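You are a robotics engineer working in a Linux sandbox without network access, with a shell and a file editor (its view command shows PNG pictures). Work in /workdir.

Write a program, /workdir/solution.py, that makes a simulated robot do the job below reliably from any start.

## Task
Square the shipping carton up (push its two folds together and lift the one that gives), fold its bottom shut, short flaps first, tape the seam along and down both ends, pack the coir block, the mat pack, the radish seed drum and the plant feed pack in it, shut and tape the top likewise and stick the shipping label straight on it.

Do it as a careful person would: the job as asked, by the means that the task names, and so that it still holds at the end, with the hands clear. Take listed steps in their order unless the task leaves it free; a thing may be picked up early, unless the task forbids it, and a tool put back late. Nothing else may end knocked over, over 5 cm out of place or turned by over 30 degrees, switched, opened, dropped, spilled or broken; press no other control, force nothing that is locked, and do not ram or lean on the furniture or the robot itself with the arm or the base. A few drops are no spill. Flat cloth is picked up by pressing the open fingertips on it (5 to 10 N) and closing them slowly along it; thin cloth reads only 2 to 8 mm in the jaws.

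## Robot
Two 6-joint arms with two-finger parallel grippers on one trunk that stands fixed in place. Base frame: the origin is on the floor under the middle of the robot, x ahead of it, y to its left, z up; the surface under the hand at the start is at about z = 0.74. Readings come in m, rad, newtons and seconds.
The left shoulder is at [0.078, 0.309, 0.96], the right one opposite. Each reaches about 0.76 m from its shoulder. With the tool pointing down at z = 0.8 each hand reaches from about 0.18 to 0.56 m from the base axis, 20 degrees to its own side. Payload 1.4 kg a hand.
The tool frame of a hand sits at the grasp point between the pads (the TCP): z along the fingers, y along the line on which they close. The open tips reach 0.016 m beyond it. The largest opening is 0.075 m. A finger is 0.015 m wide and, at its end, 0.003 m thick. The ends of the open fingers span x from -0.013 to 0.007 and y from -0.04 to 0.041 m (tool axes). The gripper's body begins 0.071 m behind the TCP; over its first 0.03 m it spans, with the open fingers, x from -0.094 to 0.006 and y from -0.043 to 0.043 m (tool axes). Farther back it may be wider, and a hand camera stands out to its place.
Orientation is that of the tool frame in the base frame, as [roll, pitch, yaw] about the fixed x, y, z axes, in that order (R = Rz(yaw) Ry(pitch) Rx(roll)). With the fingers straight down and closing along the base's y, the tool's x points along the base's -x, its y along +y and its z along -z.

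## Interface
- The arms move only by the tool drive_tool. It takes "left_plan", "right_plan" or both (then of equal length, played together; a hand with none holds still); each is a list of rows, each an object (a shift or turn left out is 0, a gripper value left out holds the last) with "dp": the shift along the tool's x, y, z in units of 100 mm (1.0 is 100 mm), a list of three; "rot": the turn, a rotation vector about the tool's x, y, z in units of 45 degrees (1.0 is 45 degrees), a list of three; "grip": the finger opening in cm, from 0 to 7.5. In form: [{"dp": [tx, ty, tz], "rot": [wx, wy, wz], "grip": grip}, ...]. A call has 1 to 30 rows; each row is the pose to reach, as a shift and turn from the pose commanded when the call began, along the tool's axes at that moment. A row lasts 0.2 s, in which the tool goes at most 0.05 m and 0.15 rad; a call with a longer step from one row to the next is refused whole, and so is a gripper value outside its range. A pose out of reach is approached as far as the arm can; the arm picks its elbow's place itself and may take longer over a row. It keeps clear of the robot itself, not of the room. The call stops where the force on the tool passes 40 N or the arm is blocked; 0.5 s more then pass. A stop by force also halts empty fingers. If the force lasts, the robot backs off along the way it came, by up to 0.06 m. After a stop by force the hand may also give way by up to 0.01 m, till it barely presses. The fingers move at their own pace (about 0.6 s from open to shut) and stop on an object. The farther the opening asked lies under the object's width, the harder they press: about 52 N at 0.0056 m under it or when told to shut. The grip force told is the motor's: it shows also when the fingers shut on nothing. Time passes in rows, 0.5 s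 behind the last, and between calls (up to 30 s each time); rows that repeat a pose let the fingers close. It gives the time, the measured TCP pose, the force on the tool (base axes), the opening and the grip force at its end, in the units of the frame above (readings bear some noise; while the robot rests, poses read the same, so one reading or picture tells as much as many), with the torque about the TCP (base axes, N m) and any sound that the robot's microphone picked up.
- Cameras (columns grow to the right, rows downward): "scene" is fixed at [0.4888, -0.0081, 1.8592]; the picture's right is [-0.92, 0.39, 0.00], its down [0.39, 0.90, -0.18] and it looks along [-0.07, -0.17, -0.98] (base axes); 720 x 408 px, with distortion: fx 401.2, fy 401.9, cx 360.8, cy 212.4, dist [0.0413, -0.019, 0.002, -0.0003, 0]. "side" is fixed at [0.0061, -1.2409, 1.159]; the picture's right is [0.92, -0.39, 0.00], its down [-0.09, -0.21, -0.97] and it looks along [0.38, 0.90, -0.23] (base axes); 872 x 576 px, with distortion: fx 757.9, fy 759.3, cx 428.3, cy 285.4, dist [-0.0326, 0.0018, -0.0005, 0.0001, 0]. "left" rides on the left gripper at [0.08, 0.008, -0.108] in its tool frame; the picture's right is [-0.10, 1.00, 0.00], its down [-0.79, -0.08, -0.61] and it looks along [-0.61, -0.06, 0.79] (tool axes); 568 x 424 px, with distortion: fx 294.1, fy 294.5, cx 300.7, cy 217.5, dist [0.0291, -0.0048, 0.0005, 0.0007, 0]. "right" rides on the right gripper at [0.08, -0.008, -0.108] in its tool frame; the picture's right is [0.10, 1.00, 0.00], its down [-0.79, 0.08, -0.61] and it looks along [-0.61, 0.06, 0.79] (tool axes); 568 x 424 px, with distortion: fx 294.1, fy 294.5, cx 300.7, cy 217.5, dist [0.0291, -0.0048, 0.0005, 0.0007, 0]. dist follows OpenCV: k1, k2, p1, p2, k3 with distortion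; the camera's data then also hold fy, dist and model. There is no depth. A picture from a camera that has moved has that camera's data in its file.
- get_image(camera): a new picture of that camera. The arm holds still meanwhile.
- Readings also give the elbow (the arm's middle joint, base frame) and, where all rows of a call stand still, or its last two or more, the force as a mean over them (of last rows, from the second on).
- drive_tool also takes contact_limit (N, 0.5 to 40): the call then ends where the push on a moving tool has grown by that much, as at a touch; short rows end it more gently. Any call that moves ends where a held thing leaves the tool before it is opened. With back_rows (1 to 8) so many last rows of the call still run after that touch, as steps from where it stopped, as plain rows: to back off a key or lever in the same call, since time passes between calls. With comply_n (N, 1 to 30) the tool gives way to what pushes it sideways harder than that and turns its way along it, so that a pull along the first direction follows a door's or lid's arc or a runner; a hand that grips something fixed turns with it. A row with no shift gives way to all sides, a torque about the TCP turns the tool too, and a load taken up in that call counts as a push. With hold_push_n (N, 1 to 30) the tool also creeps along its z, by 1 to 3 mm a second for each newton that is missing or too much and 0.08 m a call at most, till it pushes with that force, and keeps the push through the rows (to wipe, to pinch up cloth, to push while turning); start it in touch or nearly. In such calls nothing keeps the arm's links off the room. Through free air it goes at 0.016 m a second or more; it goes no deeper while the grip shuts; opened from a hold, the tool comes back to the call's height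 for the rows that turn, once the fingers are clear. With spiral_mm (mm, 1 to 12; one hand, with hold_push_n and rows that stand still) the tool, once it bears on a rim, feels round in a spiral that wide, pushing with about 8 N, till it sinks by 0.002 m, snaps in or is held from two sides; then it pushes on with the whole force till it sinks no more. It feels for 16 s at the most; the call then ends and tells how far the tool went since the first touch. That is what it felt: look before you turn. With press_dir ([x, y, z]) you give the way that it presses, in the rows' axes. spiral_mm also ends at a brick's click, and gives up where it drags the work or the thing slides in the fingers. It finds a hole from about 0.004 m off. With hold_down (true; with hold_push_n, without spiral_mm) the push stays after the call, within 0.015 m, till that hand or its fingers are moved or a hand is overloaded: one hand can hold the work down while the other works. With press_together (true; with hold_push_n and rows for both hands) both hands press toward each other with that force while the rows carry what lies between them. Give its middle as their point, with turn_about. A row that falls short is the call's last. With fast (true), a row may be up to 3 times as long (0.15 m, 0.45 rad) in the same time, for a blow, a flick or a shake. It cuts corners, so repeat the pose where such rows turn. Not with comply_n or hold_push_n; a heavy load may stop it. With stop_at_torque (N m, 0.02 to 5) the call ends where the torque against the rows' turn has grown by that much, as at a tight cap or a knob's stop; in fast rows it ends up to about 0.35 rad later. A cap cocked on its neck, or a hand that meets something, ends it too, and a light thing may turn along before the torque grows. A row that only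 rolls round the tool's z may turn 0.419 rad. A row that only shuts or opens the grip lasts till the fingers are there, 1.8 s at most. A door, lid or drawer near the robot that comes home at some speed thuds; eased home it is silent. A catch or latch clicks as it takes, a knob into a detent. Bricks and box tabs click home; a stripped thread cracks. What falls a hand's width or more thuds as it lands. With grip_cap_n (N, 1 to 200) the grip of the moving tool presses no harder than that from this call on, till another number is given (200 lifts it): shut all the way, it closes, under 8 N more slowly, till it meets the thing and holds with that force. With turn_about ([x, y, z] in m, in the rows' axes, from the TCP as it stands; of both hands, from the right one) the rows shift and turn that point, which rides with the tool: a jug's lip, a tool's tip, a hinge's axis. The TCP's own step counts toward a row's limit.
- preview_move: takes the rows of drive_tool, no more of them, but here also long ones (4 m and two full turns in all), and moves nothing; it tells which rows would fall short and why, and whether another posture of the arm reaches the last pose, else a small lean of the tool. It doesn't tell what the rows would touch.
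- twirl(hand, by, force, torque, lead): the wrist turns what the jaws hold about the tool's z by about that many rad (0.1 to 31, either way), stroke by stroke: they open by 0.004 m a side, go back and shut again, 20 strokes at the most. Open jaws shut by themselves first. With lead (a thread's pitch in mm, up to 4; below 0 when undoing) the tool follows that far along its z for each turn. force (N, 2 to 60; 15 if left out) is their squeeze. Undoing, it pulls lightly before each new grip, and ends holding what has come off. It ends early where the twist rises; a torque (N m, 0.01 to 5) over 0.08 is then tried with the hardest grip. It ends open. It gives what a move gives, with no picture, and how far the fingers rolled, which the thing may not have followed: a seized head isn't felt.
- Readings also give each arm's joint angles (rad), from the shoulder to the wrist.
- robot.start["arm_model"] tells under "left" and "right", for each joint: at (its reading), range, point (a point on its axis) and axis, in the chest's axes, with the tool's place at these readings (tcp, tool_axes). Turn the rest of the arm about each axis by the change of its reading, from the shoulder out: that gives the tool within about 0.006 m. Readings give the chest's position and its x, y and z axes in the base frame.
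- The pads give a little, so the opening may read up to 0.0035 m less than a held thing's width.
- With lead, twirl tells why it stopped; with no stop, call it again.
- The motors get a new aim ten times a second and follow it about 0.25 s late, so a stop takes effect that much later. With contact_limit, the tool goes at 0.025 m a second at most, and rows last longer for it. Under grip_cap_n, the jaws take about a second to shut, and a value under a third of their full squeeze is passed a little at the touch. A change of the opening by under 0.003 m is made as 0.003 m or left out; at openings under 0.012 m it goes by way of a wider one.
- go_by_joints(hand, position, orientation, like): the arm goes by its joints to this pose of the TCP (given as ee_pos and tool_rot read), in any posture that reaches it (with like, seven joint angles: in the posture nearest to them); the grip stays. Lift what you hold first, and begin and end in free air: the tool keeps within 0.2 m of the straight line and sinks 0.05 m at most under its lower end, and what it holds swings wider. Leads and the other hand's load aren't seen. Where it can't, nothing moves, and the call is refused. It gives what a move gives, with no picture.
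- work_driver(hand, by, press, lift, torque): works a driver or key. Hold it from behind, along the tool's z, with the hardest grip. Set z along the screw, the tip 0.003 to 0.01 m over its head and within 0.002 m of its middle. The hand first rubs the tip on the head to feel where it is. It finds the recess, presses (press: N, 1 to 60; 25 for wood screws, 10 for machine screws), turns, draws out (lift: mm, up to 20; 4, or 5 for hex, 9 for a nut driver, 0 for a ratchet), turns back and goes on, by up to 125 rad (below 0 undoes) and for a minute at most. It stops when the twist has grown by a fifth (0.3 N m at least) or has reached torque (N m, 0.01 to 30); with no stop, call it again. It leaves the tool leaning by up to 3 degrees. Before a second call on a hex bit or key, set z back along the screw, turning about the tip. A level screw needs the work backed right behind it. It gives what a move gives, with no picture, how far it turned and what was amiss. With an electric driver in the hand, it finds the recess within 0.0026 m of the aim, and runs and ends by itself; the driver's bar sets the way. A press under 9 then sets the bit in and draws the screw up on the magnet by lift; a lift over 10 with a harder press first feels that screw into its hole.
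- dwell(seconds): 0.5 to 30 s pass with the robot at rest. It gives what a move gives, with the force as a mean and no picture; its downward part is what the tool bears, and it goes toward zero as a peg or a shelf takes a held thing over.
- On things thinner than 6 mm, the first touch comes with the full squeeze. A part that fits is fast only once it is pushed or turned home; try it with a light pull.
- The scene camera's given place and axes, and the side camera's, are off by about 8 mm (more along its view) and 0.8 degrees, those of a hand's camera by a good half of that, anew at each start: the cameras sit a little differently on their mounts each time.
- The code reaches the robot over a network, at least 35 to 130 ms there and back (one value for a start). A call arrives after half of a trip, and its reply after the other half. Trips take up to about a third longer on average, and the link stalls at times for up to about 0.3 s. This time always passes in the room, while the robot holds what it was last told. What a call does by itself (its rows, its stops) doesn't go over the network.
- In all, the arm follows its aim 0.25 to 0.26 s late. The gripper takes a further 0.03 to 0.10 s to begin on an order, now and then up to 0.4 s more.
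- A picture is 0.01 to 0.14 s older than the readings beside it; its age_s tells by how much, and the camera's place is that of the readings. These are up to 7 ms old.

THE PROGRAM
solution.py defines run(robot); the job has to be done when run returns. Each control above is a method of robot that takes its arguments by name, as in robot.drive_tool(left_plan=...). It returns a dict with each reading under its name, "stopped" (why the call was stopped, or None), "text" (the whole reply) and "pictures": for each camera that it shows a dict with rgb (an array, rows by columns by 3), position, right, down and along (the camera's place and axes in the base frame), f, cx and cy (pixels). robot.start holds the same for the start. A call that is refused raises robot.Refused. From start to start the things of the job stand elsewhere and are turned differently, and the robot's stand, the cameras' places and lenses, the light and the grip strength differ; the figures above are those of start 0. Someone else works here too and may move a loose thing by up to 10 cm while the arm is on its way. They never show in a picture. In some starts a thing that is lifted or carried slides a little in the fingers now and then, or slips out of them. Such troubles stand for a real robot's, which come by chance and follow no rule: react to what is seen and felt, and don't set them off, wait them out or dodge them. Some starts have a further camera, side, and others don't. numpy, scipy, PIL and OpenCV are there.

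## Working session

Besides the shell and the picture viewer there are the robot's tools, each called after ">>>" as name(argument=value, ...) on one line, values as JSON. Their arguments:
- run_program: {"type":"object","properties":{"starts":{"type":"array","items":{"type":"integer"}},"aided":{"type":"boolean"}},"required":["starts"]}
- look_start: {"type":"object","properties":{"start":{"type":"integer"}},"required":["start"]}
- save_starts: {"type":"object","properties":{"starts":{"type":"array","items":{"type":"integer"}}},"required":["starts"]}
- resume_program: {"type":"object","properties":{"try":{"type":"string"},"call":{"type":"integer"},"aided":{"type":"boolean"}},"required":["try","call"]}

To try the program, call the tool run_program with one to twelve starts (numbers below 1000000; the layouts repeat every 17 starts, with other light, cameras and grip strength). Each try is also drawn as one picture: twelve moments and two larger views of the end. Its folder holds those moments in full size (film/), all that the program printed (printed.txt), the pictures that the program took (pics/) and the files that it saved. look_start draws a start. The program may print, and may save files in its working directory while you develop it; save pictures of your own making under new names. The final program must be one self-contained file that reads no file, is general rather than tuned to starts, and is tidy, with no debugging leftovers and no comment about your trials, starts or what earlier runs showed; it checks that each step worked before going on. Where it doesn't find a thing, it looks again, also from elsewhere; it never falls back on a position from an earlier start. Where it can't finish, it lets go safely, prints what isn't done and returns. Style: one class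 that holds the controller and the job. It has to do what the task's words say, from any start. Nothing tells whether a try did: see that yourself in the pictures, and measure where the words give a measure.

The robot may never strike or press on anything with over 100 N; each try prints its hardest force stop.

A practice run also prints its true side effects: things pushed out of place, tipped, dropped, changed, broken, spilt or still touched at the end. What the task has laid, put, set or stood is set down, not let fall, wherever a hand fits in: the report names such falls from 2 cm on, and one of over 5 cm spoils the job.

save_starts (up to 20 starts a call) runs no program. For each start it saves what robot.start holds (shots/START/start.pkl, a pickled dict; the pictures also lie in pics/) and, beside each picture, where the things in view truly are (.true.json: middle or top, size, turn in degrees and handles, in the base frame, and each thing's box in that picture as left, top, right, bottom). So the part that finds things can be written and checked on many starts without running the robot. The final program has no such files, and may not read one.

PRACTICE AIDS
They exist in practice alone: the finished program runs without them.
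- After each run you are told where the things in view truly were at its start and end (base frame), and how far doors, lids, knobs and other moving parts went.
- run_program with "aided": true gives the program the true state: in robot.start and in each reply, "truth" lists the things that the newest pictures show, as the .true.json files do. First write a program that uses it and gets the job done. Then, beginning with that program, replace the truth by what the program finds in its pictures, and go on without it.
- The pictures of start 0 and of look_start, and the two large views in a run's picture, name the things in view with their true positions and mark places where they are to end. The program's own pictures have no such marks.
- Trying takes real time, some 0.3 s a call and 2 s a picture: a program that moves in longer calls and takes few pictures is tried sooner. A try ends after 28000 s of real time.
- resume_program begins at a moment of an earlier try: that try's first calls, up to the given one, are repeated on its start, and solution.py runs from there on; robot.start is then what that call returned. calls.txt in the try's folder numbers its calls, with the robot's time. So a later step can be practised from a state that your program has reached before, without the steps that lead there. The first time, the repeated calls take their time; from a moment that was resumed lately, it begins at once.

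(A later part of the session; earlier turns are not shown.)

```bash
cd /workdir
cat > /tmp/e.py <<'EOF'
import sys; sys.path.insert(0,'/workdir')
from ed import *
put('square_up','''
    def square_up(self, keen=True):
        """Pushes the two folds together, lifts the one that gives, and bends the creases far enough to stay square.

        The fold gives most easily to a fingertip at the very crease (keen); the finger's flank needs more force, but less aim.
        """
        carton = self.things["carton"]
        u, yaw, first = carton.R[:, 0], heading(carton.R[:, 0]), float(carton.angle) if carton.angle > 5 else 2
        stopper, lifter = ("left", "right") if yaw < 0 else ("right", "left")
        fold = vec(*carton.p[:2], self.table_z + CARD) - ((LENGTH + WIDTH * cos(first)) / 2 + 0.01) * u
        roll, rest, rise, start = wrap(yaw + 90, 180), fold - 0.003 * u, 0.001 if keen else -0.003, max(first, 34)

        def corner(angle):
            return fold + (LENGTH + WIDTH * cos(angle)) * u + WIDTH * sin(angle) * Z

        def stop(angle, push=ZERO, off=ZERO):
            return by_tip(rest + off, leaning(yaw, 30 + angle / 7, roll), 0.0, push)

        def astride(angle, push=ZERO, off=ZERO):
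            """One finger lies on the back wall, the other pushes the corner."""
            tilt = np.interp(angle, (10, 45, 110, 150), (12, 26, 28, 15))
            R, drop = leaning(yaw, -tilt, roll) @ rot(Y, -min(angle / 3, 15)), 0.06 * sin(tilt)
            beyond = max(-drop * sin(tilt) / cos(tilt), (CARD - (drop - CARD) * cos(angle)) / sin(angle))
            point = corner(angle) + (beyond - 0.03 * cos(tilt)) * u + (CARD - drop / 2) * Z - TIP_RADIUS * R[:, 2]
            return by_tip(point + off, R, 0.06, push)

        def beside(angle, push=ZERO, off=ZERO):
            R = leaning(yaw, -22 if keen else 3, roll) @ rot(Y, -min(angle / 3, 15))
            return by_tip(corner(angle) + (0.003 + angle / 15000) * u + (rise - angle / 15000) * Z + off, R, 0.0, push)

        def go(speed, stops=(), lifts=(), hold=0):
            ways = {stopper: list(map(ease_stop, stops)), lifter: list(map(ease_lift, lifts))}
            self.move(speed, hold=hold, **{hand: some for hand, some in ways.items() if some})

        def bend(hold, angles, down=0.0, speed=0.05):
            forces = [np.clip(280 / angle, 4, 26) * unit(fold - corner(angle)) for angle in angles]
            go(speed, [stop(angle, -0.9 * (f @ u) * u - 4 * Z) for angle, f in zip(angles, forces)],
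               [hold(angle, f - down * angle / 100 * Z) for angle, f in zip(angles, forces)])

        ease_stop = self.easer(stopper, [stop(2, off=0.05 * Z), stop(104)], range(-25, 1, 5))
        ease_lift = self.easer(lifter, [beside(2, off=0.05 * Z + 0.025 * u), beside(90), astride(90), astride(136)], range(-15, 1, 5))
        self.travel(**{stopper: ease_stop(stop(first, off=0.05 * (Z - sin(first) * u))),
                       lifter: ease_lift(beside(first, off=0.05 * Z + 0.025 * u) if first < start else astride(start, off=0.04 * (u + Z)))})
        self.confirm("carton", *SIDE)
        go(0.05, [stop(first, off=0.008 * Z)])
        for sink in (0.004, 0.004, 0.001):
            rest = self.tip(stopper) - sink * Z
            go(0.05, [stop(first, -4 * Z)])
        if keen and first < 5:
            go(0.05, lifts=[beside(2, push, 0.025 * u) for push in (ZERO, -4 * Z)])
            height = self.tip(lifter)[2] + 0.0095
            rise = height - corner(2)[2]
            for off in np.linspace(0.024, 0.004, 6):
                go(0.04, lifts=[beside(2, off=off * u)])
                rise += 0.7 * (height - self.tip(lifter)[2])
        elif first < start:
            go(0.05, lifts=[beside(first - 1, off=0.025 * u)])
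        fold += ((rest - fold) @ u + 0.003) * u
        if first < start:
            go(0.04, [stop(first, 4 * u - 5 * Z)], [beside(first), beside(first, -9 * u)])
            if (self.tip(lifter) - corner(first)) @ u < -0.025:
                raise Trouble("the fingers have missed the fold")
            bend(beside, [first])
            bend(beside, [max(first, 11)], speed=0.02)
            bend(beside, [angle for angle in (15, 20, 30, 45, 60, 75, 90, 104) if angle > first])
            self.wait(6)
            go(0.1, [stop(2, -2 * Z)], [beside(angle, off=off * u) for angle, off in ((90, 0), (75, 0), (60, 0), (45, 0.003), (35, 0.03))])
            go(0.1, lifts=[beside(35, off=0.03 * u + 0.07 * Z), astride(55, off=0.03 * (u + Z))], hold=2)
        go(0.06, lifts=[astride(start + 8, off=0.022 * u), astride(start, off=0.014 * u)])
        bend(astride, np.linspace(start, 100, 7), 4)
        go(0.1, [stop(60, off=0.05 * Z - 0.025 * u)])
        self.note("carton", changed(carton, angle=110, p=(fold + corner(110)) / 2))
        self.stow(stopper, outward=35)
        go(0.05, lifts=[astride(angle, -u - 5 * Z) for angle in (112, 124, 136)])
        self.wait(15)
        go(0.06, lifts=[astride(angle, off=off * (u + Z)) for angle, off in ((130, 0), (110, 0.003), (95, 0.006), (85, 0.012), (80, 0.04))])
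        self.note("carton", *[changed(carton, angle=angle, p=(fold + corner(angle)) / 2) for angle in (135, 85)])
''')
sub('around = spots[:, None] + circle(norm(size[:2]) / 2, size[2])[::3]','around = spots[:, None] + np.vstack([circle(norm(size[:2]) / 2, height)[::3] for height in (0.005, size[2])])')
EOF
python3 /tmp/e.py; sed -n '/>> squaring/,$p' runs/077_start15/log.txt | grep -v "spot" | cut -c1-150 | tail -52 | head -44; sed -n '/>> moving the plant/,/TROUB/p' runs/077_start15/log.txt | cut -c1-200; grep -B6 TROUB runs/077_start1/log.txt | cut -c1-170
```

```text
      box b:0,0,0,-12 t:0,0,0,0 w49 [0.448, 0.077, 0.863] y-90 t70
 305 587s R 513,-45,1004 e-2,5,-23 r2 F-2,-1,0 g40
      box b:0,0,0,-6 t:0,0,0,0 w52 [0.445, 0.078, 0.861] y-91 t70
 307 589s L 338,118,1047 e-3,-1,-1 r1 F8,0,3 g0
      box b:1,0,-1,-7 t:0,0,0,0 w54 [0.434, 0.073, 0.86] y-87 t68
 309 594s R 330,-198,1029 e-1,0,-2 r0 F6,-1,2 g0
      box b:1,0,-1,-8 t:-1,0,1,0 w69 [0.346, 0.064, 0.763] y-90 t29
   guesses [0.02, 0.02, 0.16, 0.4]
   carton 0.40/389 at 309,14,820 y176 w104 0,4,0,-3 -1,0,-3,0 err -3,-17,-3 max 131
TROUBLE the carton is not to be made out observe:1241 find_carton:1230
 315 599s L 337,119,1045 e-1,0,-1 r0 F7,-2,3 g0 R 328,-197,1029 e-2,1,-1 r1 F7,-2,1 g0
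 316 600s L 338,120,1044 e0,1,-2 r0 F0,0,0 g15
 317 602s L 338,119,1088 e0,0,2 r0 F-4,1,-6 g15
      box b:1,0,-1,-8 t:-1,0,1,0 w69 [0.346, 0.064, 0.762] y-90 t29
 318 603s L 338,120,1090 e-1,1,2 r0 F0,-1,-4 g15 R 328,-196,1028 e0,0,-1 r0 F6,-2,2 g0
 319 605s R 328,-197,1028 e0,0,-1 r0 F0,0,1 g15
      box b:1,0,-1,-8 t:-1,0,1,0 w69 [0.346, 0.063, 0.762] y-90 t29
 320 606s R 326,-196,1068 e-2,0,0 r1 F1,1,-4 g15
 321 609s L 318,393,1023 e-3,-1,1 r0 F5,0,5 g15
 322 612s R 317,-393,1024 e-3,1,1 r0 F5,-2,4 g15
 323 615s L 343,131,1043 e-1,-1,-2 r1 F-7,1,-5 g0
 324 618s R 334,-174,1043 e-1,0,-4 r1 F-6,-3,-5 g0
      box b:1,0,-1,-8 t:-1,0,1,0 w69 [0.345, 0.063, 0.762] y-90 t29
   guesses [0.04, 0.02, 0.15, 0.23]
   carton 0.23/374 at 303,30,821 y-173 w108 0,0,0,-1 7,0,-3,5 err -8,-1,-2 max 114
TROUBLE the carton is not to be made out observe:1241 find_carton:1230
 330 624s L 342,129,1041 e-1,-1,-2 r1 F-6,1,-4 g0 R 332,-173,1039 e-1,0,-3 r1 F0,1,1 g0
 331 625s L 342,129,1042 e-1,-1,-2 r1 F-4,1,-3 g15
 332 626s L 342,131,1084 e0,0,0 r0 F0,-1,-4 g15
 333 627s L 342,131,1084 e0,0,0 r0 F-1,-2,-4 g15 R 331,-173,1035 e-1,0,-4 r1 F0,0,1 g0
 334 628s R 331,-173,1035 e-1,0,-4 r1 F-1,0,2 g15
 335 630s R 333,-174,1073 e0,-1,-6 r1 F-2,0,-4 g15
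 336 633s L 320,392,1023 e-2,-1,2 r0 F5,1,4 g15
 337 636s R 319,-393,1025 e-1,1,2 r1 F4,0,4 g15
 338 639s L 345,125,1038 e1,0,-3 r0 F-6,2,-4 g0
 339 642s R 329,-177,1040 e-1,1,-4 r1 F-5,-2,-6 g0
      box b:1,0,-1,-8 t:-1,0,1,0 w69 [0.345, 0.063, 0.761] y-90 t29
   guesses [0.05, 0.02, 0.15, 0.25]
   carton 0.25/340 at 304,30,821 y-173 w108 0,0,0,0 7,0,-3,6 err -7,-1,-1 max 113
TROUBLE the carton is not to be made out observe:1241 find_carton:1230
 345 647s L 344,123,1037 e0,-2,-2 r1 F-2,0,0 g0 R 329,-177,1037 e0,0,-3 r1 F0,-3,2 g0
 346 648s L 344,122,1037 e-1,-2,-2 r1 F-4,0,-1 g15
 347 650s L 344,122,1077 e0,-2,-1 r0 F-8,2,-6 g15
 348 651s L 345,122,1076 e0,-1,-1 r0 F-6,2,-5 g15 R 328,-177,1034 e-1,0,-3 r1 F0,-2,2 g0
>> moving the plant feed pack aside
   relocate right [0.475, -0.35, 0.745] 10.057 9.035 0.006
 164 305s R 683,-75,824 e-3,1,0 r1 F-12,-5,3 g73
   confirm plan 1.00/1.0 err 16,-6,0 -0
TROUBLE the right hand cannot reach that far relocate:1835 pick:1774 move:677 <genexpr>:677 state:670
>> moving the plant feed pack aside
 184 343s R 732,-50,831 e-2,0,1 r1 F-15,-8,4 g0
   confirm plan 1.00/1.0 err 10,0,0 -1
 188 348s R 736,-46,797 e3,4,2 r1 F-3,-2,11 g0
 189 350s R 642,-92,759 e-16,-14,-37 r6 F12,3,2 g0
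      box b:0,0,0,0 t:0,0,0,0 w2 [0.459, 0.053, 0.749] y-74 t1
 190 353s R 657,-83,848 e-2,-5,-12 r2 F-1,0,-5 g0
      box b:0,0,0,0 t:0,0,0,0 w2 [0.459, 0.053, 0.747] y-74 t0
 191 357s R 429,-161,909 e0,0,-4 r1 F0,0,-5 g0
 192 359s L 408,126,921 e-5,-2,-3 r1 F9,0,1 g0
   carton 0.92/379 at 481,-21,754 y-74 w3 0,0,0,0 0,0,0,0 err 2,-2,2 max 3
   spot gun 0.77/0.7 NO err 1,1,0 0
   spot gun 0.93/0.9 err 3,-15,0 6
   spot coir 0.57/0.7 NO err -3,4,0 -2
   spot coir 0.63/1.0 NO err -7,-2,0 -4
   spot mat  0.62/0.4 NO err 7,23,0 87
   spot mat  0.89/1.0 err 7,-2,0 0
   spot radi 1.02/1.0 err 2,-2,0 -0
   spot plan 0.91/1.0 err -1,1,0 -2
== 198 moving the plant feed pack aside
   squaring [0.46, -0.0, 0.754] -110.0 0.747 0.407 0.138 0.02 0.077 {'r': 'l square_up:1357', 'g': 'r carry_carton:1399', 'a': 'lr slide:1289', 'c': (0.02, 85, '440,-30,899')}
   park True [0.56, -0.42, 0.774] 60.0 0.033 0.266 0.052
>> moving the plant feed pack aside
   relocate right [0.475, -0.35, 0.745] 6.475 5.481 0.005
 199 375s R 679,-82,826 e-1,1,2 r1 F-12,-4,3 g73
   confirm plan 1.00/1.0 err -9,0,0 -1
 203 379s R 721,-61,788 e1,0,5 r0 F-16,-6,4 g73
 204 380s R 719,-63,782 e-1,-1,-1 r0 F1,-1,3 g73
 205 383s R 715,-63,767 e-4,-2,-16 r1 F-4,-3,3 g39
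      box b:0,0,0,0 t:0,0,0,0 w2 [0.459, 0.053, 0.749] y-74 t1
 206 385s R 714,-64,819 e-6,-3,-24 r3 F17,5,-4 g39 [-6,0,12 t94]
      box b:0,0,0,0 t:0,0,0,0 w2 [0.459, 0.053, 0.747] y-74 t0
 207 388s R 459,-348,827 e-8,1,-7 r2 F5,1,-4 g39 [-5,3,16 t89]
 208 390s R 459,-349,776 e-7,0,-7 r2 F0,0,4 g39 [-5,3,17 t89]
 209 392s R 456,-349,771 e-11,0,-12 r2 F0,0,3 g39 [-5,2,18 t89]
 210 393s R 456,-349,772 e-10,0,-11 r2 F1,1,0 g70 [-6,1,10 t90]
 211 395s R 468,-351,841 e1,-2,-2 r0 F-1,1,-6 g70
 212 398s R 422,-163,913 e0,-1,-1 r0 F-9,0,-2 g0
 213 400s L 404,126,921 e-1,-1,-3 r1 F9,0,1 g0
   carton 0.88/391 at 480,-19,752 y-74 w3 0,0,0,0 0,0,0,0 err 1,0,1 max 2
   spot gun 0.79/0.7 err 4,1,0 1
   spot coir 0.59/0.7 NO err -3,4,0 -2
   spot coir 0.66/1.0 NO err -2,-3,0 -1
   spot mat  0.63/0.4 NO err 6,23,0 88
   spot mat  0.81/1.0 err 1,-2,0 1
   spot radi 1.02/1.0 err 2,-2,0 -0
   spot plan 0.60/0.4 NO err 0,-11,0 34
   spot plan 0.86/1.0 err 7,3,0 38
== 219 moving the plant feed pack aside
   squaring [0.46, -0.0, 0.752] -110.0 0.738 0.402 0.138 0.02 0.077 {'r': 'l square_up:1357', 'g': 'r carry_carton:1399', 'a': 'lr slide:1289', 'c': (0.02, 85, '440,-30,899')}
   park True [0.56, -0.42, 0.774] 60.0 0.033 0.266 0.052
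>> laying the tape gun ready
 220 414s R 637,-287,837 e1,1,2 r0 F-11,0,1 g61
   confirm None
   spot gun 0.97/1.0 err 2,-2,0 -1
 224 418s R 640,-288,778 e3,0,3 r1 F-9,0,2 g61
 225 419s R 638,-288,775 e2,0,0 r0 F11,0,-1 g61
 226 420s R 638,-287,775 e2,1,0 r0 F8,0,-1 g22
 227 422s R 636,-287,815 e-1,1,-10 r1 F10,1,-8 g22 [-5,3,-3 t2 c89,21,-3]
 228 424s R 559,-406,812 e-8,1,-12 r3 F6,-1,-6 g22 [-2,2,-1 t3 c92,20,-2]
 229 426s R 570,-409,780 e2,-2,5 r1 F-2,2,-1 g22 [-1,2,0 t0 c92,21,0]
 230 427s R 565,-409,772 e-2,-2,-2 r0 F3,-1,7 g22 [1,3,2 t0 c94,21,3]
 231 428s R 561,-409,765 e-6,-2,-10 r1 F2,0,3 g52 [3,-1,9 t0 c96,17,10]
 232 430s R 565,-407,827 e-2,0,-7 r1 F1,1,-5 g52
 233 433s R 419,-160,908 e-2,0,-4 r1 F9,-2,-1 g0
 234 434s L 403,129,919 e-1,0,-4 r1 F9,-2,1 g0
   carton 0.87/382 at 481,-19,753 y-74 w3 0,0,0,0 0,0,0,0 err 1,0,2 max 3
   spot gun 0.51/0.2 NO err 9,1,0 2
   spot gun 0.72/1.0 err 10,-10,0 3
   spot coir 0.59/0.6 NO err -3,4,0 -2
   spot coir 0.65/1.0 NO err -4,-7,0 2
   spot mat  0.61/0.4 NO err 8,23,0 88
   spot mat  0.87/1.0 err 4,0,0 -1
   spot radi 1.02/1.0 err 2,-2,0 -0
   spot plan 0.58/0.4 NO err -1,-13,0 29
   spot plan 0.85/1.0 err 4,6,0 39
== 240 laying the tape gun ready
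   squaring [0.46, -0.0, 0.753] -110.0 0.737 0.402 0.138 0.02 0.077 {'r': 'l square_up:1357', 'g': 'r carry_carton:1399', 'a': 'lr slide:1289', 'c': (0.02, 85, '440,-30,899')}
   park False [0.56, -0.42, 0.774] 60.0 0.033 0.266 0.052
>> sliding the flat carton
 241 448s L 442,77,806 e-4,-1,0 r1 F-7,5,1 g0
 242 450s R 505,-114,806 e-2,2,0 r1 F-10,-5,1 g0
   confirm 0.75/186 at 481,-20,751 y-74 w2 0,0,0,0 0,0,0,0 err 2,-1,0 max 3
 248 455s L 440,81,769 e-7,3,-2 r1 F0,1,13 g0 R 504,-117,772 e-3,-1,2 r1 F-1,0,16 g0
 249 458s L 494,102,770 e7,5,-1 r2 F-10,3,9 g0 R 433,-99,773 e8,-2,3 r2 F9,0,8 g0
      box b:0,0,0,0 t:0,0,0,0 w2 [0.492, 0.063, 0.747] y-106 t0
 250 460s L 487,104,830 e1,7,-6 r2 F0,0,-4 g0 R 425,-102,829 e0,-4,-6 r1 F0,0,-4 g0
      box b:0,0,0,0 t:0,0,0,0 w2 [0.491, 0.063, 0.747] y-106 t0
 251 462s R 389,-142,920 e-1,-1,-2 r1 F0,1,-4 g0
 252 465s L 390,149,911 e-1,3,-3 r1 F8,0,-1 g0
   carton 0.87/415 at 473,-10,752 y-106 w2 0,0,0,0 0,0,0,0 err 2,-1,1 max 3
   spot gun 0.52/0.2 NO err 5,1,0 -1
   spot gun 0.73/1.0 err 7,0,0 1
   spot coir 0.55/0.3 NO err -4,0,0 2
   spot coir 0.88/1.0 err -6,1,0 -2
   spot mat  0.47/0.2 NO err 4,-32,0 -88
   spot mat  0.56/1.0 NO err 8,-3,0 -3
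   spot radi 1.02/1.0 err 2,-2,0 0
   spot plan 0.00/0.0 NO
   spot plan 0.85/1.0 err 1,4,0 23
== 258 sliding the flat carton
   squaring [0.473, -0.01, 0.752] -106.33 0.0 0.0 0.181 0.02 0.177 {'r': 'r carry_carton:1399', 'g': 'r carry_carton:1399', 'a': 'lr bend:1328', 'c': (0.02, 85, '440,-30,899')}
   park False [0.56, -0.42, 0.774] 60.0 0.033 0.266 0.052
>> squaring the carton
 259 476s L 525,186,809 e0,3,1 r0 F-10,-1,0 g0
 260 478s R 410,-204,810 e-3,0,-1 r1 F0,1,3 g0
   confirm 0.90/314 at 473,-9,750 y-107 w2 0,0,0,0 0,0,0,0 err 3,0,-1 max 4
 266 482s L 523,182,808 e-2,-1,0 r1 F-1,1,2 g0 R 414,-204,810 e1,0,-1 r0 F2,0,-3 g0
 267 485s L 520,180,758 e-4,-1,0 r1 F-3,2,10 g0 R 405,-205,759 e-9,-2,3 r2 F-2,0,13 g0
 268 486s R 407,-206,764 e-7,-3,-4 r2 F7,-1,-5 g0
 269 487s R 414,-200,769 e-1,-1,-2 r1 F1,-2,-5 g0
 270 488s R 413,-196,768 e-3,-1,-2 r1 F-5,-1,2 g0
 271 490s R 415,-193,769 e-2,-1,-1 r1 F-6,-2,3 g0
 272 491s R 419,-188,769 e0,-1,-1 r0 F-7,-1,3 g0
 273 492s R 419,-186,768 e0,-3,-1 r1 F-8,-2,3 g0
      box b:0,0,0,0 t:0,0,0,0 w2 [0.492, 0.065, 0.747] y-106 t0
 274 494s L 520,179,759 e-5,-2,1 r1 F0,4,8 g0 R 424,-178,769 e3,1,-1 r1 F-10,-10,2 g0
      box b:0,0,0,0 t:0,0,0,0 w2 [0.494, 0.07, 0.747] y-106 t0
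 275 496s L 517,171,760 e-8,-10,2 r2 F5,22,8 g0 R 426,-174,770 e5,6,1 r1 F-17,-24,3 g0
      box b:0,0,0,0 t:0,0,0,0 w2 [0.494, 0.071, 0.747] y-105 t0
 276 498s L 517,173,760 e-7,-8,3 r2 F0,18,5 g0 R 427,-172,794 e6,6,1 r3 F4,-23,-2 g0
      box b:0,0,0,0 t:0,0,0,0 w10 [0.495, 0.071, 0.747] y-105 t0
 277 502s L 520,183,758 e-5,1,1 r1 F-12,2,6 g0 R 455,-46,913 e0,6,0 r1 F-8,-6,1 g0
      box b:0,0,0,0 t:0,0,0,0 w86 [0.494, 0.071, 0.748] y-106 t1
 279 516s L 521,182,760 e-3,0,2 r1 F11,2,3 g0 R 417,-184,849 e-1,0,-1 r0 F-1,1,3 g0
      box b:0,0,0,0 t:0,0,0,0 w38 [0.493, 0.071, 0.747] y-106 t0
 280 519s R 438,-108,902 e0,0,-3 r0 F-7,-3,0 g60
 281 521s R 428,-142,826 e-2,-2,-1 r1 F-8,0,0 g60
      box b:0,0,0,0 t:0,0,0,0 w27 [0.493, 0.071, 0.747] y-106 t0
 282 526s L 521,184,758 e-4,1,1 r1 F-8,1,6 g0 R 472,15,898 e0,7,-2 r1 F-2,-3,5 g60
      box b:0,0,0,0 t:0,0,0,0 w104 [0.494, 0.071, 0.748] y-105 t1
 283 528s L 531,209,801 e-1,3,-6 r0 F1,-1,-4 g0
      box b:0,0,0,0 t:0,0,0,0 w103 [0.494, 0.071, 0.747] y-105 t0
 284 531s L 287,455,1024 e-3,-1,2 r0 F4,1,4 g0
 285 534s R 489,76,863 e-2,-1,2 r1 F-11,-11,5 g60
      box b:0,0,0,0 t:0,0,0,0 w135 [0.495, 0.074, 0.747] y-105 t0
 287 554s R 448,-70,935 e0,1,-4 r1 F8,4,0 g60
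      box b:0,0,0,0 t:0,0,0,0 w92 [0.491, 0.07, 0.747] y-106 t0
 288 556s R 415,-86,997 e1,0,-1 r1 F-10,-1,-4 g0
 289 559s L 415,185,980 e-1,-1,-1 r0 F-9,0,-3 g0
   carton 0.76/441 at 494,71,825 y-106 w93 1,0,0,1 1,1,-3,2 err 2,-3,1 max 4
   spot gun 0.61/0.4 NO err 3,1,0 -1
   spot gun 0.76/0.9 err -2,-1,0 -1
   spot coir 0.83/1.0 err -5,1,0 -1
   spot mat  0.61/0.5 NO err -15,24,0 85
   spot mat  0.61/0.6 NO err -15,24,0 84
   spot radi 1.02/1.0 err 3,-3,0 0
   spot plan 0.00/0.0 NO
   spot plan 0.83/1.0 err 4,0,0 35
== 295 squaring the carton
   park False [0.56, -0.42, 0.774] 60.0 0.033 0.266 0.052
>> standing the carton bottom up at -90 degrees
   carry right 65 0 2.139 0.21 0.042 [0.44, -0.03, 0.87]
 296 573s R 334,94,924 e-1,-1,-4 r1 F1,0,4 g41
   confirm 0.67/215 at 490,72,825 y-105 w91 2,0,0,0 0,0,-3,-3 err -1,-1,1 max 3
 300 576s R 384,81,915 e0,0,-2 r1 F-5,-3,5 g41
 301 577s R 385,82,918 e1,1,1 r1 F-3,-3,5 g3
      box b:0,0,0,-7 t:0,0,0,0 w91 [0.486, 0.075, 0.752] y-106 t4
 302 582s R 535,-54,1014 e12,-3,5 r4 F-13,1,-4 g3
      box b:-3,0,0,-23 t:0,0,0,0 w47 [0.449, 0.073, 0.861] y-91 t68
 303 584s R 525,-52,1005 e9,-2,25 r5 F10,-2,7 g3
      box b:-1,0,0,-11 t:0,0,0,0 w44 [0.445, 0.078, 0.861] y-90 t72
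 304 586s R 526,-52,1006 e0,0,0 r0 F4,-1,2 g40
    ! right hand out of reach, approached as far as the arm can : row 1 (row 1: the arm can't take that pose from this posture; short by 0.0 m and 0.052 rad)
      box b:0,0,0,-12 t:0,0,0,0 w49 [0.448, 0.077, 0.863] y-90 t70
 305 587s R 513,-45,1004 e-2,5,-23 r2 F-2,-1,0 g40
      box b:0,0,0,-6 t:0,0,0,0 w52 [0.445, 0.078, 0.861] y-91 t70
 307 589s L 338,118,1047 e-3,-1,-1 r1 F8,0,3 g0
      box b:1,0,-1,-7 t:0,0,0,0 w54 [0.434, 0.073, 0.86] y-87 t68
 309 594s R 330,-198,1029 e-1,0,-2 r0 F6,-1,2 g0
      box b:1,0,-1,-8 t:-1,0,1,0 w69 [0.346, 0.064, 0.763] y-90 t29
   guesses [0.02, 0.02, 0.16, 0.4]
   carton 0.40/389 at 309,14,820 y176 w104 0,4,0,-3 -1,0,-3,0 err -3,-17,-3 max 131
TROUBLE the carton is not to be made out observe:1241 find_carton:1230
   relocate left [0.275, 0.475, 0.74] 3.281 1.563 0.015
 81 150s L 525,293,830 e-1,-3,0 r0 F-16,1,-1 g74
   confirm mat  1.00/1.0 err 1,1,1 -0
 85 154s L 529,290,772 e0,-2,2 r0 F0,1,4 g74
 86 155s L 527,294,766 e-3,2,-4 r0 F8,0,-1 g74
 87 160s L 526,294,763 e-3,2,-7 r0 F5,0,-2 g0
TROUBLE the mat pack is not in the fingers relocate:1835 pick:1775 grasp:1766
--
   relocate left [0.35, 0.5, 0.74] 10.612 8.781 0.015
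 104 195s L 658,115,811 e-1,-2,2 r1 F-10,5,2 g74
   confirm coir 1.00/1.0 err 1,-4,1 1
 108 198s L 695,128,769 e2,1,5 r0 F-16,5,3 g74
 109 199s L 694,124,769 e1,-3,5 r0 F-8,3,4 g74
 110 201s L 696,122,770 e3,-4,6 r1 F-8,3,3 g60
TROUBLE the coir block is not in the fingers relocate:1835 pick:1775 grasp:1766
--
   squaring [0.46, -0.0, 0.748] -100.0 0.578 0.289 0.158 0.017 0.075 {'r': 'r carry_carton:1399', 'g': 'lr bend:1328', 'a': 'lr slide:1289', 'c': (0.017, 135, '484,136,79
   park True [0.54, -0.46, 0.769] 60.0 0.047 0.347 0.052
>> moving the radish seed drum aside
   relocate right [0.575, -0.2, 0.74] 11.232 6.809 0.01
 169 314s R 702,-101,814 e-3,0,0 r0 F-12,-4,3 g73
   confirm radi 0.85/1.0 err -27,-15,1 -0
TROUBLE the right hand cannot reach that far relocate:1835 pick:1774 move:677 <genexpr>:677 state:670
```

```bash
cd /workdir; ls runs/077_start15/view0{29,30}*; python3 - <<'EOF'
from off import *
ims=[]
for f in sorted(glob.glob('runs/077_start15/view029[0-2]*scene.pk')+glob.glob('runs/077_start15/view030[6-8]*.pk')):
    s,v=load(f); im=v.rgb.copy()
    for b in solid(s.things['leaflet']): dots(im,project(v,lattice(b,5)))
    if 'scene' in f:
        c=project(v,vec(0.5,0.03,0.8)).astype(int); im=im[max(0,c[1]-90):c[1]+90,c[0]-120:c[0]+120]
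    ims.append(im)
mont(ims,3,480); print(s.things['leaflet'].p,heading(s.things['leaflet'].R[:,0]))
EOF
```

```text
runs/077_start15/view0291_left.pk
runs/077_start15/view0293_right.pk
runs/077_start15/view0294_scene.pk
runs/077_start15/view0298_right.pk
runs/077_start15/view0299_scene.pkls: cannot access 'runs/077_start15/view030*': No such file or directory
Traceback (most recent call last):
  File "<stdin>", line 9, in <module>
  File "/workdir/off.py", line 18, in mont
    ims=[cv2.resize(i,(w,int(i.shape[0]*w/i.shape[1])),interpolation=cv2.INTER_AREA if w<i.shape[1] else cv2.INTER_CUBIC) for i in ims]; h=max(i.shape[0] for i in ims)
                                                                                                                                           ~~~^^^^^^^^^^^^^^^^^^^^^^^^^
ValueError: max() iterable argument is empty
```

View /workdir/v/a.png

```text
The path /workdir/v/a.png does not exist. Please provide a valid path.
```

```bash
cd /workdir; ls runs/077_start15/view03*|head -4; python3 - <<'EOF'
from off import *
ims=[]
for f in sorted(glob.glob('runs/077_start15/view0294*scene.pk')+glob.glob('runs/077_start15/view031[0-4]*scene.pk')+glob.glob('runs/077_start15/view031[0-4]*right.pk')):
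    s,v=load(f); im=v.rgb.copy()
    for b in solid(s.things['leaflet']): dots(im,project(v,lattice(b,5)))
    if 'scene' in f:
        c=project(v,vec(0.5,0.03,0.8)).astype(int); im=im[max(0,c[1]-90):c[1]+90,c[0]-120:c[0]+120]
    ims.append(im)
mont(ims,3,440); print(s.things['leaflet'].p,heading(s.things['leaflet'].R[:,0]))
EOF
```

```text
runs/077_start15/view0311_left.pk
runs/077_start15/view0313_right.pk
runs/077_start15/view0314_scene.pk
runs/077_start15/view0326_left.pk
[0.813 0.109 0.745] 9.985454926365033
```

View /workdir/v/a.png

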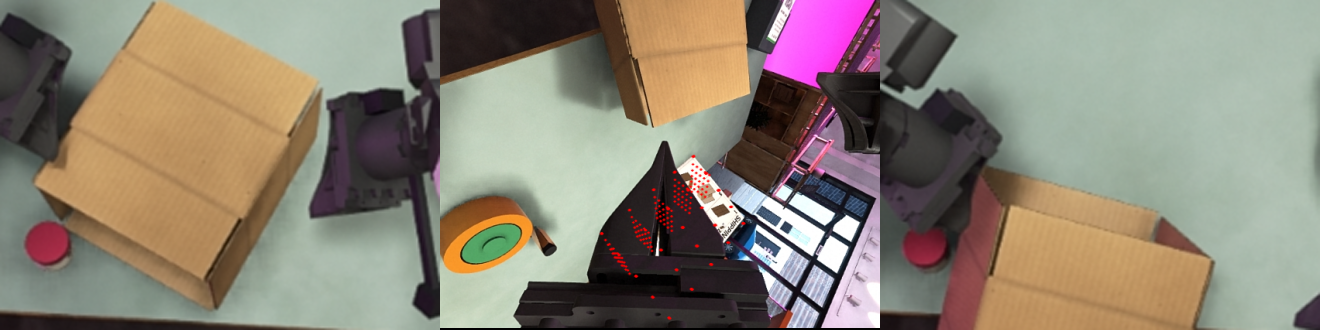

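```bash
cd /workdir; for r in 077_start1 077_start14 072_start12 072_start11 072_start16 071_start7 071_start3; do echo $r $(grep -m1 -A14 "   carry" runs/$r/log.txt | grep -E "carry|g3$|box" | sed 's/ t:[0-9,-]*//; s/\[[^]]*\]//; s/ F[^ ]*//; s/^ [0-9]* [0-9]*s . [0-9,-]*//; s/box//' | sed -n '1p;4,7p' | tr -s ' ' | tr '\n' '|'); done; cat src/50_find.py | sed -n '/def find_carton/,$p'
```

```text
077_start1 carry right 60 0 1.905 0.205 0.04 | b:0,0,0,1 w89 y-90 t91| b:0,0,0,0 w89 y-90 t90|
077_start14 carry left 30 1 3.08 0.258 0.018 | e1,4,-5 r1 g3| b:0,0,0,-2 w90 y-60 t94| e-7,1,8 r1 g3| b:0,0,0,0 w90 y-60 t92|
072_start12 carry right 30 0 2.297 0.281 0.024 | e3,-4,-6 r1 g3| b:0,0,0,-2 w89 y-120 t95| e-5,2,3 r1 g3| b:0,0,0,0 w89 y-119 t93|
072_start11 carry left 65 1 2.198 0.194 0.033 | e0,0,-4 r0 g3| b:0,0,0,-1 w90 y-90 t92| e-6,-3,6 r1 g3| b:0,0,0,1 w90 y-89 t90|
072_start16 carry right 45 0 5.639 0.157 0.012 | e4,-4,-5 r1 g3| b:0,0,0,-2 w88 y-120 t94| e-4,1,6 r1 g3| b:0,0,0,0 w88 y-120 t92|
071_start7
071_start3
    def find_carton(self, views, before):
        """Finds the carton as the last step should have left it or, failing that, as it may be instead."""
        expected, reaches = self.things["carton"], (24, 14, 8, 5, 3)

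        def anywhere(guess):
            points = np.vstack([lattice(plate._replace(half=plate.half * (0.93, 0.93, 0)), 3)[::3] for plate in carton_plates(guess).values()])
            found = search(views, [("card", points @ guess.R.T)], guess.p[2], lambda p: norm(p - guess.p) < 0.2, range(-60, 61, 10))
            return self.fit_carton(views, changed(guess, p=found.p, R=found.R @ guess.R) if found.score else guess, reaches)

        best = self.fit_carton(views, expected, reaches)
        if best.score < 0.75:
            guesses = [expected, before]
            if abs(expected.R[2, 2]) > 0.5:
                guesses += [changed(expected, angle=angle, p=vec(*expected.p[:2], self.table_z + CARD + WIDTH / 2 * sin(angle))) for angle in (20, 40, 60)]
            fits = [best, self.fit_carton(views, before, reaches), *map(anywhere, guesses)]
            log('   guesses', [round(fit.score, 2) for fit in fits])
            best = max(fits, key=lambda fit: fit.score + 0.03 * (fit is fits[0]))
        end = round(best.R[2, 1])
        if end and end not in self.taped:
            flaps = best.flaps | {(wall, end): self.scan_flap(views, best, (wall, end)) for wall in WALLS}
            best = best if flaps == best.flaps else self.fit_carton(views, changed(best, flaps=flaps), reaches[2:])
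        log('   carton', self.tell_carton(best))
        if best.score < 0.45:
            raise Trouble("the carton is not to be made out")
        self.things["carton"] = best

    def watch(self, hand):
        self.aim_camera(hand, self.things["carton"].p, vec(0.4, -0.65 * SIDE[hand], -0.65), 0.36)

    def observe(self, before):
        """Looks at the carton from both sides and from above, and finds the loose things anew."""
        for hand in sorted(SIDE, key=lambda hand: self.aim(hand).p[2]):
            self.watch(hand)
        views = [self.look(camera) for camera in self.mounts]
        self.find_carton(views, before)
        for name in ("gun", *GOODS):
            if name in self.things:
                self.spot_best(name, views[-1:], views, reach=0.16, leeway=0.025)
        if len(self.taped) == 2:
            self.label = self.find_label(views)

    def confirm(self, name, *hands):
        """Just before hands meet a thing, looks whether it is still there."""
        known = self.things[name]
        if self.rehearsal:
            return known
        views = [self.look(camera) for camera in (*hands, "scene")]
        if name == "carton":
            found = self.fit_carton(views, known, (10, 5, 3))
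            log('   confirm', self.tell_carton(found))
            if found.count > 40 and (found.score < 0.35 or norm(found.p - known.p) > 0.01):
                raise Trouble("the carton has moved")
            return known
        found = trace(views[0], known) if name in GOODS else None
        log('   confirm', found and self.tell_spot(name, changed(found, seen=1), found.score > 0.85))
        if found and found.score > 0.85:
            self.things[name] = found
        elif not self.spot(name, views, 0.16).sure:
            self.tries[name] += 1
            if self.tries[name] % 2:
                self.missed = name
                raise Trouble(f"the {name} is not where it was")
        elif norm(self.things[name].p - known.p) > 0.02 or np.any(self.things[name].size != known.size):
            raise Trouble(f"the {name} has moved")
        return self.things[name]
```

```bash
cd /workdir; cat > /tmp/e.py <<'EOF'
import sys; sys.path.insert(0,'/workdir')
from ed import *
put('lay_out','')
put('slide','''
    def lay_out(self, goal):
        """Presses on the flat carton and slides it toward where both hands can square it. A wide turn has to wait till it is there."""
        carton, parts, runs = self.things["carton"], vec(0, 0, 0.25, 0.5, 0.75, 1, 1), {}
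        turn = wrap(heading(goal.R[:, 0]) - heading(carton.R[:, 0]))
        turn *= abs(turn) < 70 or norm(goal.p - carton.p) < 0.1
        places = carton.p + parts[:, None] * (goal.p - carton.p)
        for hand, side in SIDE.items():
            tips = places + 0.1 * side * rot(Z, (parts - 0.5) * turn)[..., 1] + vec(0.042, *[0.007] * 5, 0.042)[:, None] * Z
            outward, (tilt, roll) = heading(tips - arm_foot(hand)), grid(range(0, 86, 5), range(-90, 91, 45))
            R = leaning(outward, tilt[:, None], outward + roll[:, None])
            runs[hand] = self.rate(hand, tips - R @ TIP, R, 0.0, ((tilt - 15) / 40) ** 2 + (roll / 90) ** 2,
                                   ("table",), ("carton", "arm"), spare=0.15)[0].ways
        self.travel(**{hand: run[0]._replace(grip=0.0) for hand, run in runs.items()})
        self.confirm("carton", *SIDE)
        self.move(0.05, **{hand: [run[1], run[1]._replace(push=-9 * Z)] for hand, run in runs.items()})
        self.move(0.06, **{hand: [b._replace(push=3 * unit(b.p - a.p) - 9 * Z) for a, b in zip(run[1:], run[2:-1])]
                           for hand, run in runs.items()})
        self.move(0.06, **{hand: run[-2:] + [self.raised(hand, run[-1], 0.03)] for hand, run in runs.items()})
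        self.note("carton", *[changed(carton, p=p, R=rot(Z, part * turn) @ carton.R) for p, part in zip(places, parts) if part])
''')
sub('''        outward = (good.p - arm_foot(near)) * (1, 1, 0)
        if norm(outward) > (0.685 if size[0] > 0.07 and abs(unit(outward) @ good.R[:, 0]) < cos(50) else 0.728):
            self.make_way(OTHER[near], np.r_[good.p, 0.3][None])
            return self.slide(name, changed(good, p=good.p - 0.08 * unit(outward)), {near: (size[2] + 0.004) * Z - 0.003 * unit(outward)})
''','''        outward = (good.p - arm_foot(near)) * (1, 1, 0)
        if size[0] > 0.07 and norm(outward) > 0.68 - 0.015 * self.tries[f"moving the {name} aside"] and abs(unit(outward) @ good.R[:, 0]) < cos(50):
            return self.swing(name, near, unit(outward))
''')
sub('''    def relocate(self, name, taker=None):''','''    def swing(self, name, hand, outward):
        """Leads one end of an oblong that lies far off and crosswise round toward the hand, by the pad of one finger."""
        good = self.things[name]
        along = good.R[:, 0] * np.sign(good.R[:, 0] @ outward)
        sense = np.sign(np.cross(along, outward)[2])
        first = good.p - good.size[0] / 2 * along - 0.008 * outward + (good.size[2] - 0.008) * Z
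        arc = first + np.cumsum(0.018 * rot(Z, sense * vec(-42, -30, -17, -3)) @ along, 0)
        pads = np.vstack([first - 0.012 * along + 0.035 * (Z - outward), first - 0.012 * along, first, arc, arc[-1] + 0.035 * (Z - outward)])
        tilt, roll = (a[:, None] for a in grid(range(20, 71, 3), range(20, 51, 10)))
        R = leaning(heading(pads - arm_foot(hand)), tilt, heading(pads - arm_foot(hand)) + sense * roll)
        best = self.rate(hand, pads - R @ (TIP + 0.0375 * sense * Y), R, 0.075, roll[:, 0] / 50, ("table",), (name, "arm"), ample=0.015, spare=0.2)[0]
        log('   swing', tilt[best.index], roll[best.index], best.room, best.gap, best.ways[2].R[2, 1] * -sense, best.ways[2].p - first, along)
        self.make_way(OTHER[hand], best.balls)
        self.travel(**{hand: best.ways[0]._replace(grip=0.075)})
        shift = self.confirm(name, hand).p - good.p
        self.move(0.04, **{hand: [way._replace(p=way.p + shift) for way in best.ways[1:]]})
        self.note(name, changed(good, p=good.p + 0.04 * along, R=rot(Z, 50 * sense) @ good.R))

    def relocate(self, name, taker=None):''')
sub('(0,) if offset else (0, 0.006, 0.012))','(0,) if offset else (0, 0.14, 0.28))')
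sub('(tilt / 7000 - offset - short)','(tilt / 7000 - offset - short * size[0])')
sub('(short / 0.008) ** 2','(short / 0.18) ** 2')
sub('''            lifts = vec(0, 0.01, 0.015, 0.015, 0.012, 0, -0.002) + tip / 90 * vec(0, 0.003, 0.008, 0.017, 0.015, 0, 0)
''','''            lifts = vec(0, 0.01, 0.015, 0.015, 0.012, 0, -0.002) + tip / 90 * vec(0, 0.008, 0.015, 0.03, 0.03, 0, 0)
''')
sub('''                p = vec(*carton.p[:2] + part * shift, self.table_z + lift - (points @ R[2]).min())
''','''                glide = raised ** 4 * max(lift - 0.012, 0) * unit(R @ plates[wall].centre)
                p = vec(*carton.p[:2] + part * shift - glide[:2], self.table_z + lift - (points @ R[2]).min())
''')
sub('''        self.move(0.1, **{hand: ways[:-2]})
''','''        for k in range(len(ways) - 2): self.move(0.1, **{hand: ways[k]}) #X
''')
sub('lambda p: norm(p - guess.p) < 0.2, range(-60, 61, 10))','lambda p: norm(p - guess.p) < (0.2 if best.score > 0.3 else 0.35), range(-90, 90, 10))')
EOF
python3 /tmp/e.py; cat a.py | head -20; grep -n "^GOODS" src/*.py
```

```text
from off import *
import off,sys
for n in map(int,sys.argv[1].split(',')):
    s=full(n); s.__class__=Dev; s.robot=Record(T={},fake=True); out=[]; t=time.time()
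    off.log=lambda *a: out.append(a)
    try:
        s.plan_work(); w=s.zones['work']; g=s.plan_squaring(); z=s.zones['squaring']; out.clear(); s.rehearse(Packer.squaring_steps,g)
        c=[a for a in out if 'carry' in a[0]][0]
        print(n,'work',mm(s.work.spot),round(w.cost,1),'sq',mm(g.p[:2]),round(heading(g.R[:,0])),'%.1f r%.2f g%.3f'%(z.cost,z.room,z.gap),z.why.get('r'),'|',c[1],c[2],'%.1f r%.2f g%.3f'%c[4:7],mm(c[7][:2]),round(time.time()-t),'s',flush=True)
    except Trouble as e: print(n,e,flush=True)
src/10_shapes.py:8:GOODS = {"coir block": vec(0.085, 0.052, 0.032), "mat pack": vec(0.095, 0.05, 0.028),
```

```bash
cd /workdir; cat > /tmp/t.py <<'EOF'
import sys; sys.path.insert(0,'/workdir')
from off import *
import off
s=off.mark('077_start6',122); s.__class__=Dev; s.robot=Record(T={},fake=True)
for k in ('feeder','leaflet','gun'): print(k,s.things[k].p,round(heading(s.things[k].R[:,0])))
print(s.table.p,heading(s.table.R[:,0]))
off.log=lambda *a: print(*a) if 'swing' in a[0] else None
g=s.things['coir block']; o=unit((g.p-arm_foot('left'))*(1,1,0))
def st(t,c): t.things['coir block']=g; t.swing('coir block','left',o)
r=s.rehearse(st,0); print(r.room,r.gap)
c=s.things['carton']; out=[]
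for x,y,yaw in product((0.43,0.45,0.47),(-0.2,-0.16,-0.12,-0.08),(-60,-70,-80,-90)):
    try: r=s.rehearse(Packer.squaring_steps,changed(c,p=vec(x,y,c.p[2]),R=rot(Z,yaw))); out.append((round(r.cost,1),x,y,yaw,round(r.room,2),round(r.gap,3),r.why.get('r'),r.why.get('g'),r.why.get('c')))
    except Trouble as e: pass
for o in sorted(out,key=lambda o:o[0])[:8]: print(*o)
EOF
python3 /tmp/t.py
```

```text
feeder [0.511 0.245 0.745] 9
leaflet [ 0.772 -0.145  0.745] 14
gun [ 0.543 -0.548  0.774] 26
[ 0.691 -0.05   0.745] 9.099749903051793
   swing [68] [50] 0.21477977262812198 0.0207997198390149 0.7102640395405222 [0.006 0.025 0.03 ] [ 0.315  0.949 -0.   ]
0.2147797726281242 -0.010590917136143237
18.8 0.43 -0.2 -80 0.19 -0.014 lr lay_out:1292 lr lay_out:1289 (-0.014, 85, '395,3,914')
18.8 0.43 -0.2 -90 0.14 -0.014 lr lay_out:1292 lr lay_out:1289 (-0.014, 85, '395,3,914')
18.8 0.43 -0.16 -80 0.21 -0.014 l carry_carton:1415 lr lay_out:1289 (-0.014, 85, '395,3,914')
18.8 0.43 -0.16 -90 0.21 -0.014 l carry_carton:1415 lr bend:1330 (-0.014, 85, '395,3,914')
18.8 0.43 -0.12 -70 0.19 -0.014 l lay_out:1287 lr bend:1330 (-0.014, 85, '395,3,914')
18.8 0.43 -0.12 -80 0.21 -0.014 l carry_carton:1407 lr bend:1330 (-0.014, 85, '395,3,914')
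18.8 0.43 -0.12 -90 0.2 -0.014 l carry_carton:1407 lr bend:1330 (-0.014, 85, '395,3,914')
18.8 0.43 -0.08 -70 0.19 -0.014 l lay_out:1287 l square_up:1341 (-0.014, 85, '395,3,914')
```

```bash
cd /workdir; python3 - <<'EOF'
from ed import *
sub('self.inside_table(carton.p) - 0.05 - 0.03 * abs(carton.R[2, 1]),','self.inside_table(carton.p) - 0.05 - 0.03 * abs(carton.R[2, 1]) + max(points[:, 2].min() - self.table_z, 0),')
EOF
python3 /tmp/t.py | tail -8 | cut -c1-150
```

```text
0.0 0.43 -0.2 -80 0.19 0.015 lr lay_out:1292 lr lay_out:1289 (0.015, 85, '425,0,872')
0.0 0.43 -0.2 -90 0.14 0.015 lr lay_out:1292 lr lay_out:1289 (0.015, 85, '425,0,872')
0.0 0.43 -0.16 -80 0.21 0.015 l carry_carton:1415 l square_up:1364 (0.015, 85, '425,0,872')
0.0 0.43 -0.16 -90 0.21 0.015 l carry_carton:1415 lr bend:1330 (0.015, 85, '425,0,872')
0.0 0.43 -0.12 -80 0.21 0.015 l carry_carton:1407 lr bend:1330 (0.015, 85, '425,0,872')
0.0 0.45 -0.2 -80 0.19 0.015 r square_up:1335 lr lay_out:1289 (0.015, 85, '425,0,872')
0.0 0.45 -0.2 -90 0.16 0.015 lr lay_out:1292 lr lay_out:1289 (0.015, 85, '425,0,872')
0.0 0.45 -0.16 -70 0.19 0.015 l lay_out:1287 lr bend:1330 (0.015, 85, '425,0,872')
```

```bash
cd /workdir; python3 - <<'EOF'
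from ed import *
sub('''        goals = sorted((goal for goal in goals if effort(goal) > 0.2 and carton.angle < 5 and self.inside_table(goal.p) > 0.1), key=effort)[:200]
''','''        goals = [goal for goal in goals if all(self.inside_table(goal.p + np.outer((-0.22, 0, 0.22), goal.R[:, 0])) > (0.03, 0.07, 0.03))]
        goals = sorted((goal for goal in goals if effort(goal) > 0.2 and carton.angle < 5), key=effort)[:200]
''')
EOF
./rs 077_start13 203; echo "STOP='standing'" > stop.py; ./mk - st.py stop.py
```

```text
/workdir/runs/077_start13 call 203
```

>>> resume_program(try="077_start13", call=203, aided=true)

```text
start 13: the program ran to its end; ended at 537 s after 81 calls; force stops 0; side effects: none; picture: runs/080_start13/film.png
truly, at the start (base frame, m): shipping carton middle [0.357, 0.069, 0.746], turned -65.0 degrees; coir block middle [0.573, 0.121, 0.76], turned 124.0 degrees; shipping carton inside top [0.317, 0.05, 0.823], turned -65.0 degrees; mat pack middle [0.624, 0.254, 0.758], turned -16.0 degrees; radish seed drum middle [0.411, -0.24, 0.766], turned 164.0 degrees; plant feed pack middle [0.562, -0.191, 0.765], turned -114.0 degrees; shipping label middle [0.405, 0.307, 0.82], turned -102.0 degrees; shipping carton back bottom flap middle [0.341, -0.104, 0.755], turned to 0.0 degrees (shut 90.0, open 0.0); shipping carton right bottom flap middle [0.358, -0.13, 0.749], turned to -0.0 degrees (shut 90.0, open 0.0); shipping carton left wall middle [0.344, 0.097, 0.753], turned to 2.0 degrees (shut 90.0, open 0.0); shipping carton left bottom flap middle [0.268, 0.06, 0.753], turned to 0.0 degrees (shut 90.0, open 0.0); shipping carton back wall middle [0.421, -0.066, 0.755], turned to 178.0 degrees (shut 90.0, open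 0.0); shipping carton left top flap middle [0.421, 0.133, 0.753], turned to 0.0 degrees (shut 90.0, open 0.0); shipping carton right wall middle [0.434, -0.094, 0.749], turned to 2.0 degrees (shut 90.0, open 0.0); shipping carton front bottom flap middle [0.277, 0.031, 0.746], turned to 0.0 degrees (shut 90.0, open 0.0); shipping carton front top flap middle [0.437, 0.107, 0.746], turned to 0.0 degrees (shut 90.0, open 0.0)
truly, at the end (base frame, m): shipping carton middle [0.329, -0.004, 0.871], turned -119.0 degrees; coir block middle [0.369, 0.47, 0.76], turned -150.0 degrees; shipping carton inside top [0.396, -0.042, 0.916], turned -119.0 degrees; mat pack middle [0.624, 0.254, 0.758], turned -16.0 degrees; radish seed drum middle [0.421, -0.552, 0.766], turned 134.0 degrees; plant feed pack middle [0.245, -0.448, 0.765], turned -128.0 degrees; shipping label middle [0.405, 0.307, 0.82], turned -102.0 degrees; shipping carton right bottom flap middle [0.344, -0.136, 0.956], turned to -0.0 degrees (shut 90.0, open 0.0); shipping carton front bottom flap middle [0.329, -0.005, 0.96], turned to 0.1 degrees (shut 90.0, open 0.0); shipping carton left bottom flap middle [0.448, 0.051, 0.956], turned to -0.0 degrees (shut 90.0, open 0.0); shipping carton right wall middle [0.344, -0.136, 0.871], turned to 89.1 degrees (shut 90.0, open 0.0); shipping carton back bottom flap middle [0.462, -0.081, 0.96], turned to 1.0 degrees (shut 90.0, open 0.0); shipping carton left wall middle [0.448, 0.051, 0.871], turned to 89.1 degrees (shut 90.0, open 0.0); shipping carton back wall middle [0.463, -0.081, 0.871], turned to 90.9 degrees (shut 90.0, open 0.0); shipping carton right top flap middle [0.344, -0.136, 0.786], turned to -0.0 degrees (shut 90.0, open 0.0); shipping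 carton front top flap middle [0.33, -0.005, 0.782], turned to 1.4 degrees (shut 90.0, open 0.0)
truly, parts that move: shipping carton back bottom flap turns from 90 (shut) to 0 (open) degrees: 0 at the start, -6.9 to 1.3 on the way, 1 at the end; shipping carton right bottom flap turns from 90 (shut) to 0 (open) degrees: -0 at the start, -0 to -0 on the way, -0 at the end; shipping carton left wall turns from 90 (shut) to 0 (open) degrees: 2 at the start, 2 to 135 on the way, 89.1 at the end; shipping carton left bottom flap turns from 90 (shut) to 0 (open) degrees: 0 at the start, 0 to 0 on the way, -0 at the end; shipping carton back wall turns from 90 (shut) to 0 (open) degrees: 178 at the start, 45 to 178 on the way, 90.9 at the end; shipping carton left top flap turns from 90 (shut) to 0 (open) degrees: 0 at the start, 0 to 0 on the way, -0 at the end; shipping carton right wall turns from 90 (shut) to 0 (open) degrees: 2 at the start, 2 to 135 on the way, 89.1 at the end; shipping carton front bottom flap turns from 90 (shut) to 0 (open) degrees: 0 at the start, 0 to 0.2 on the way, 0.1 at the end
```

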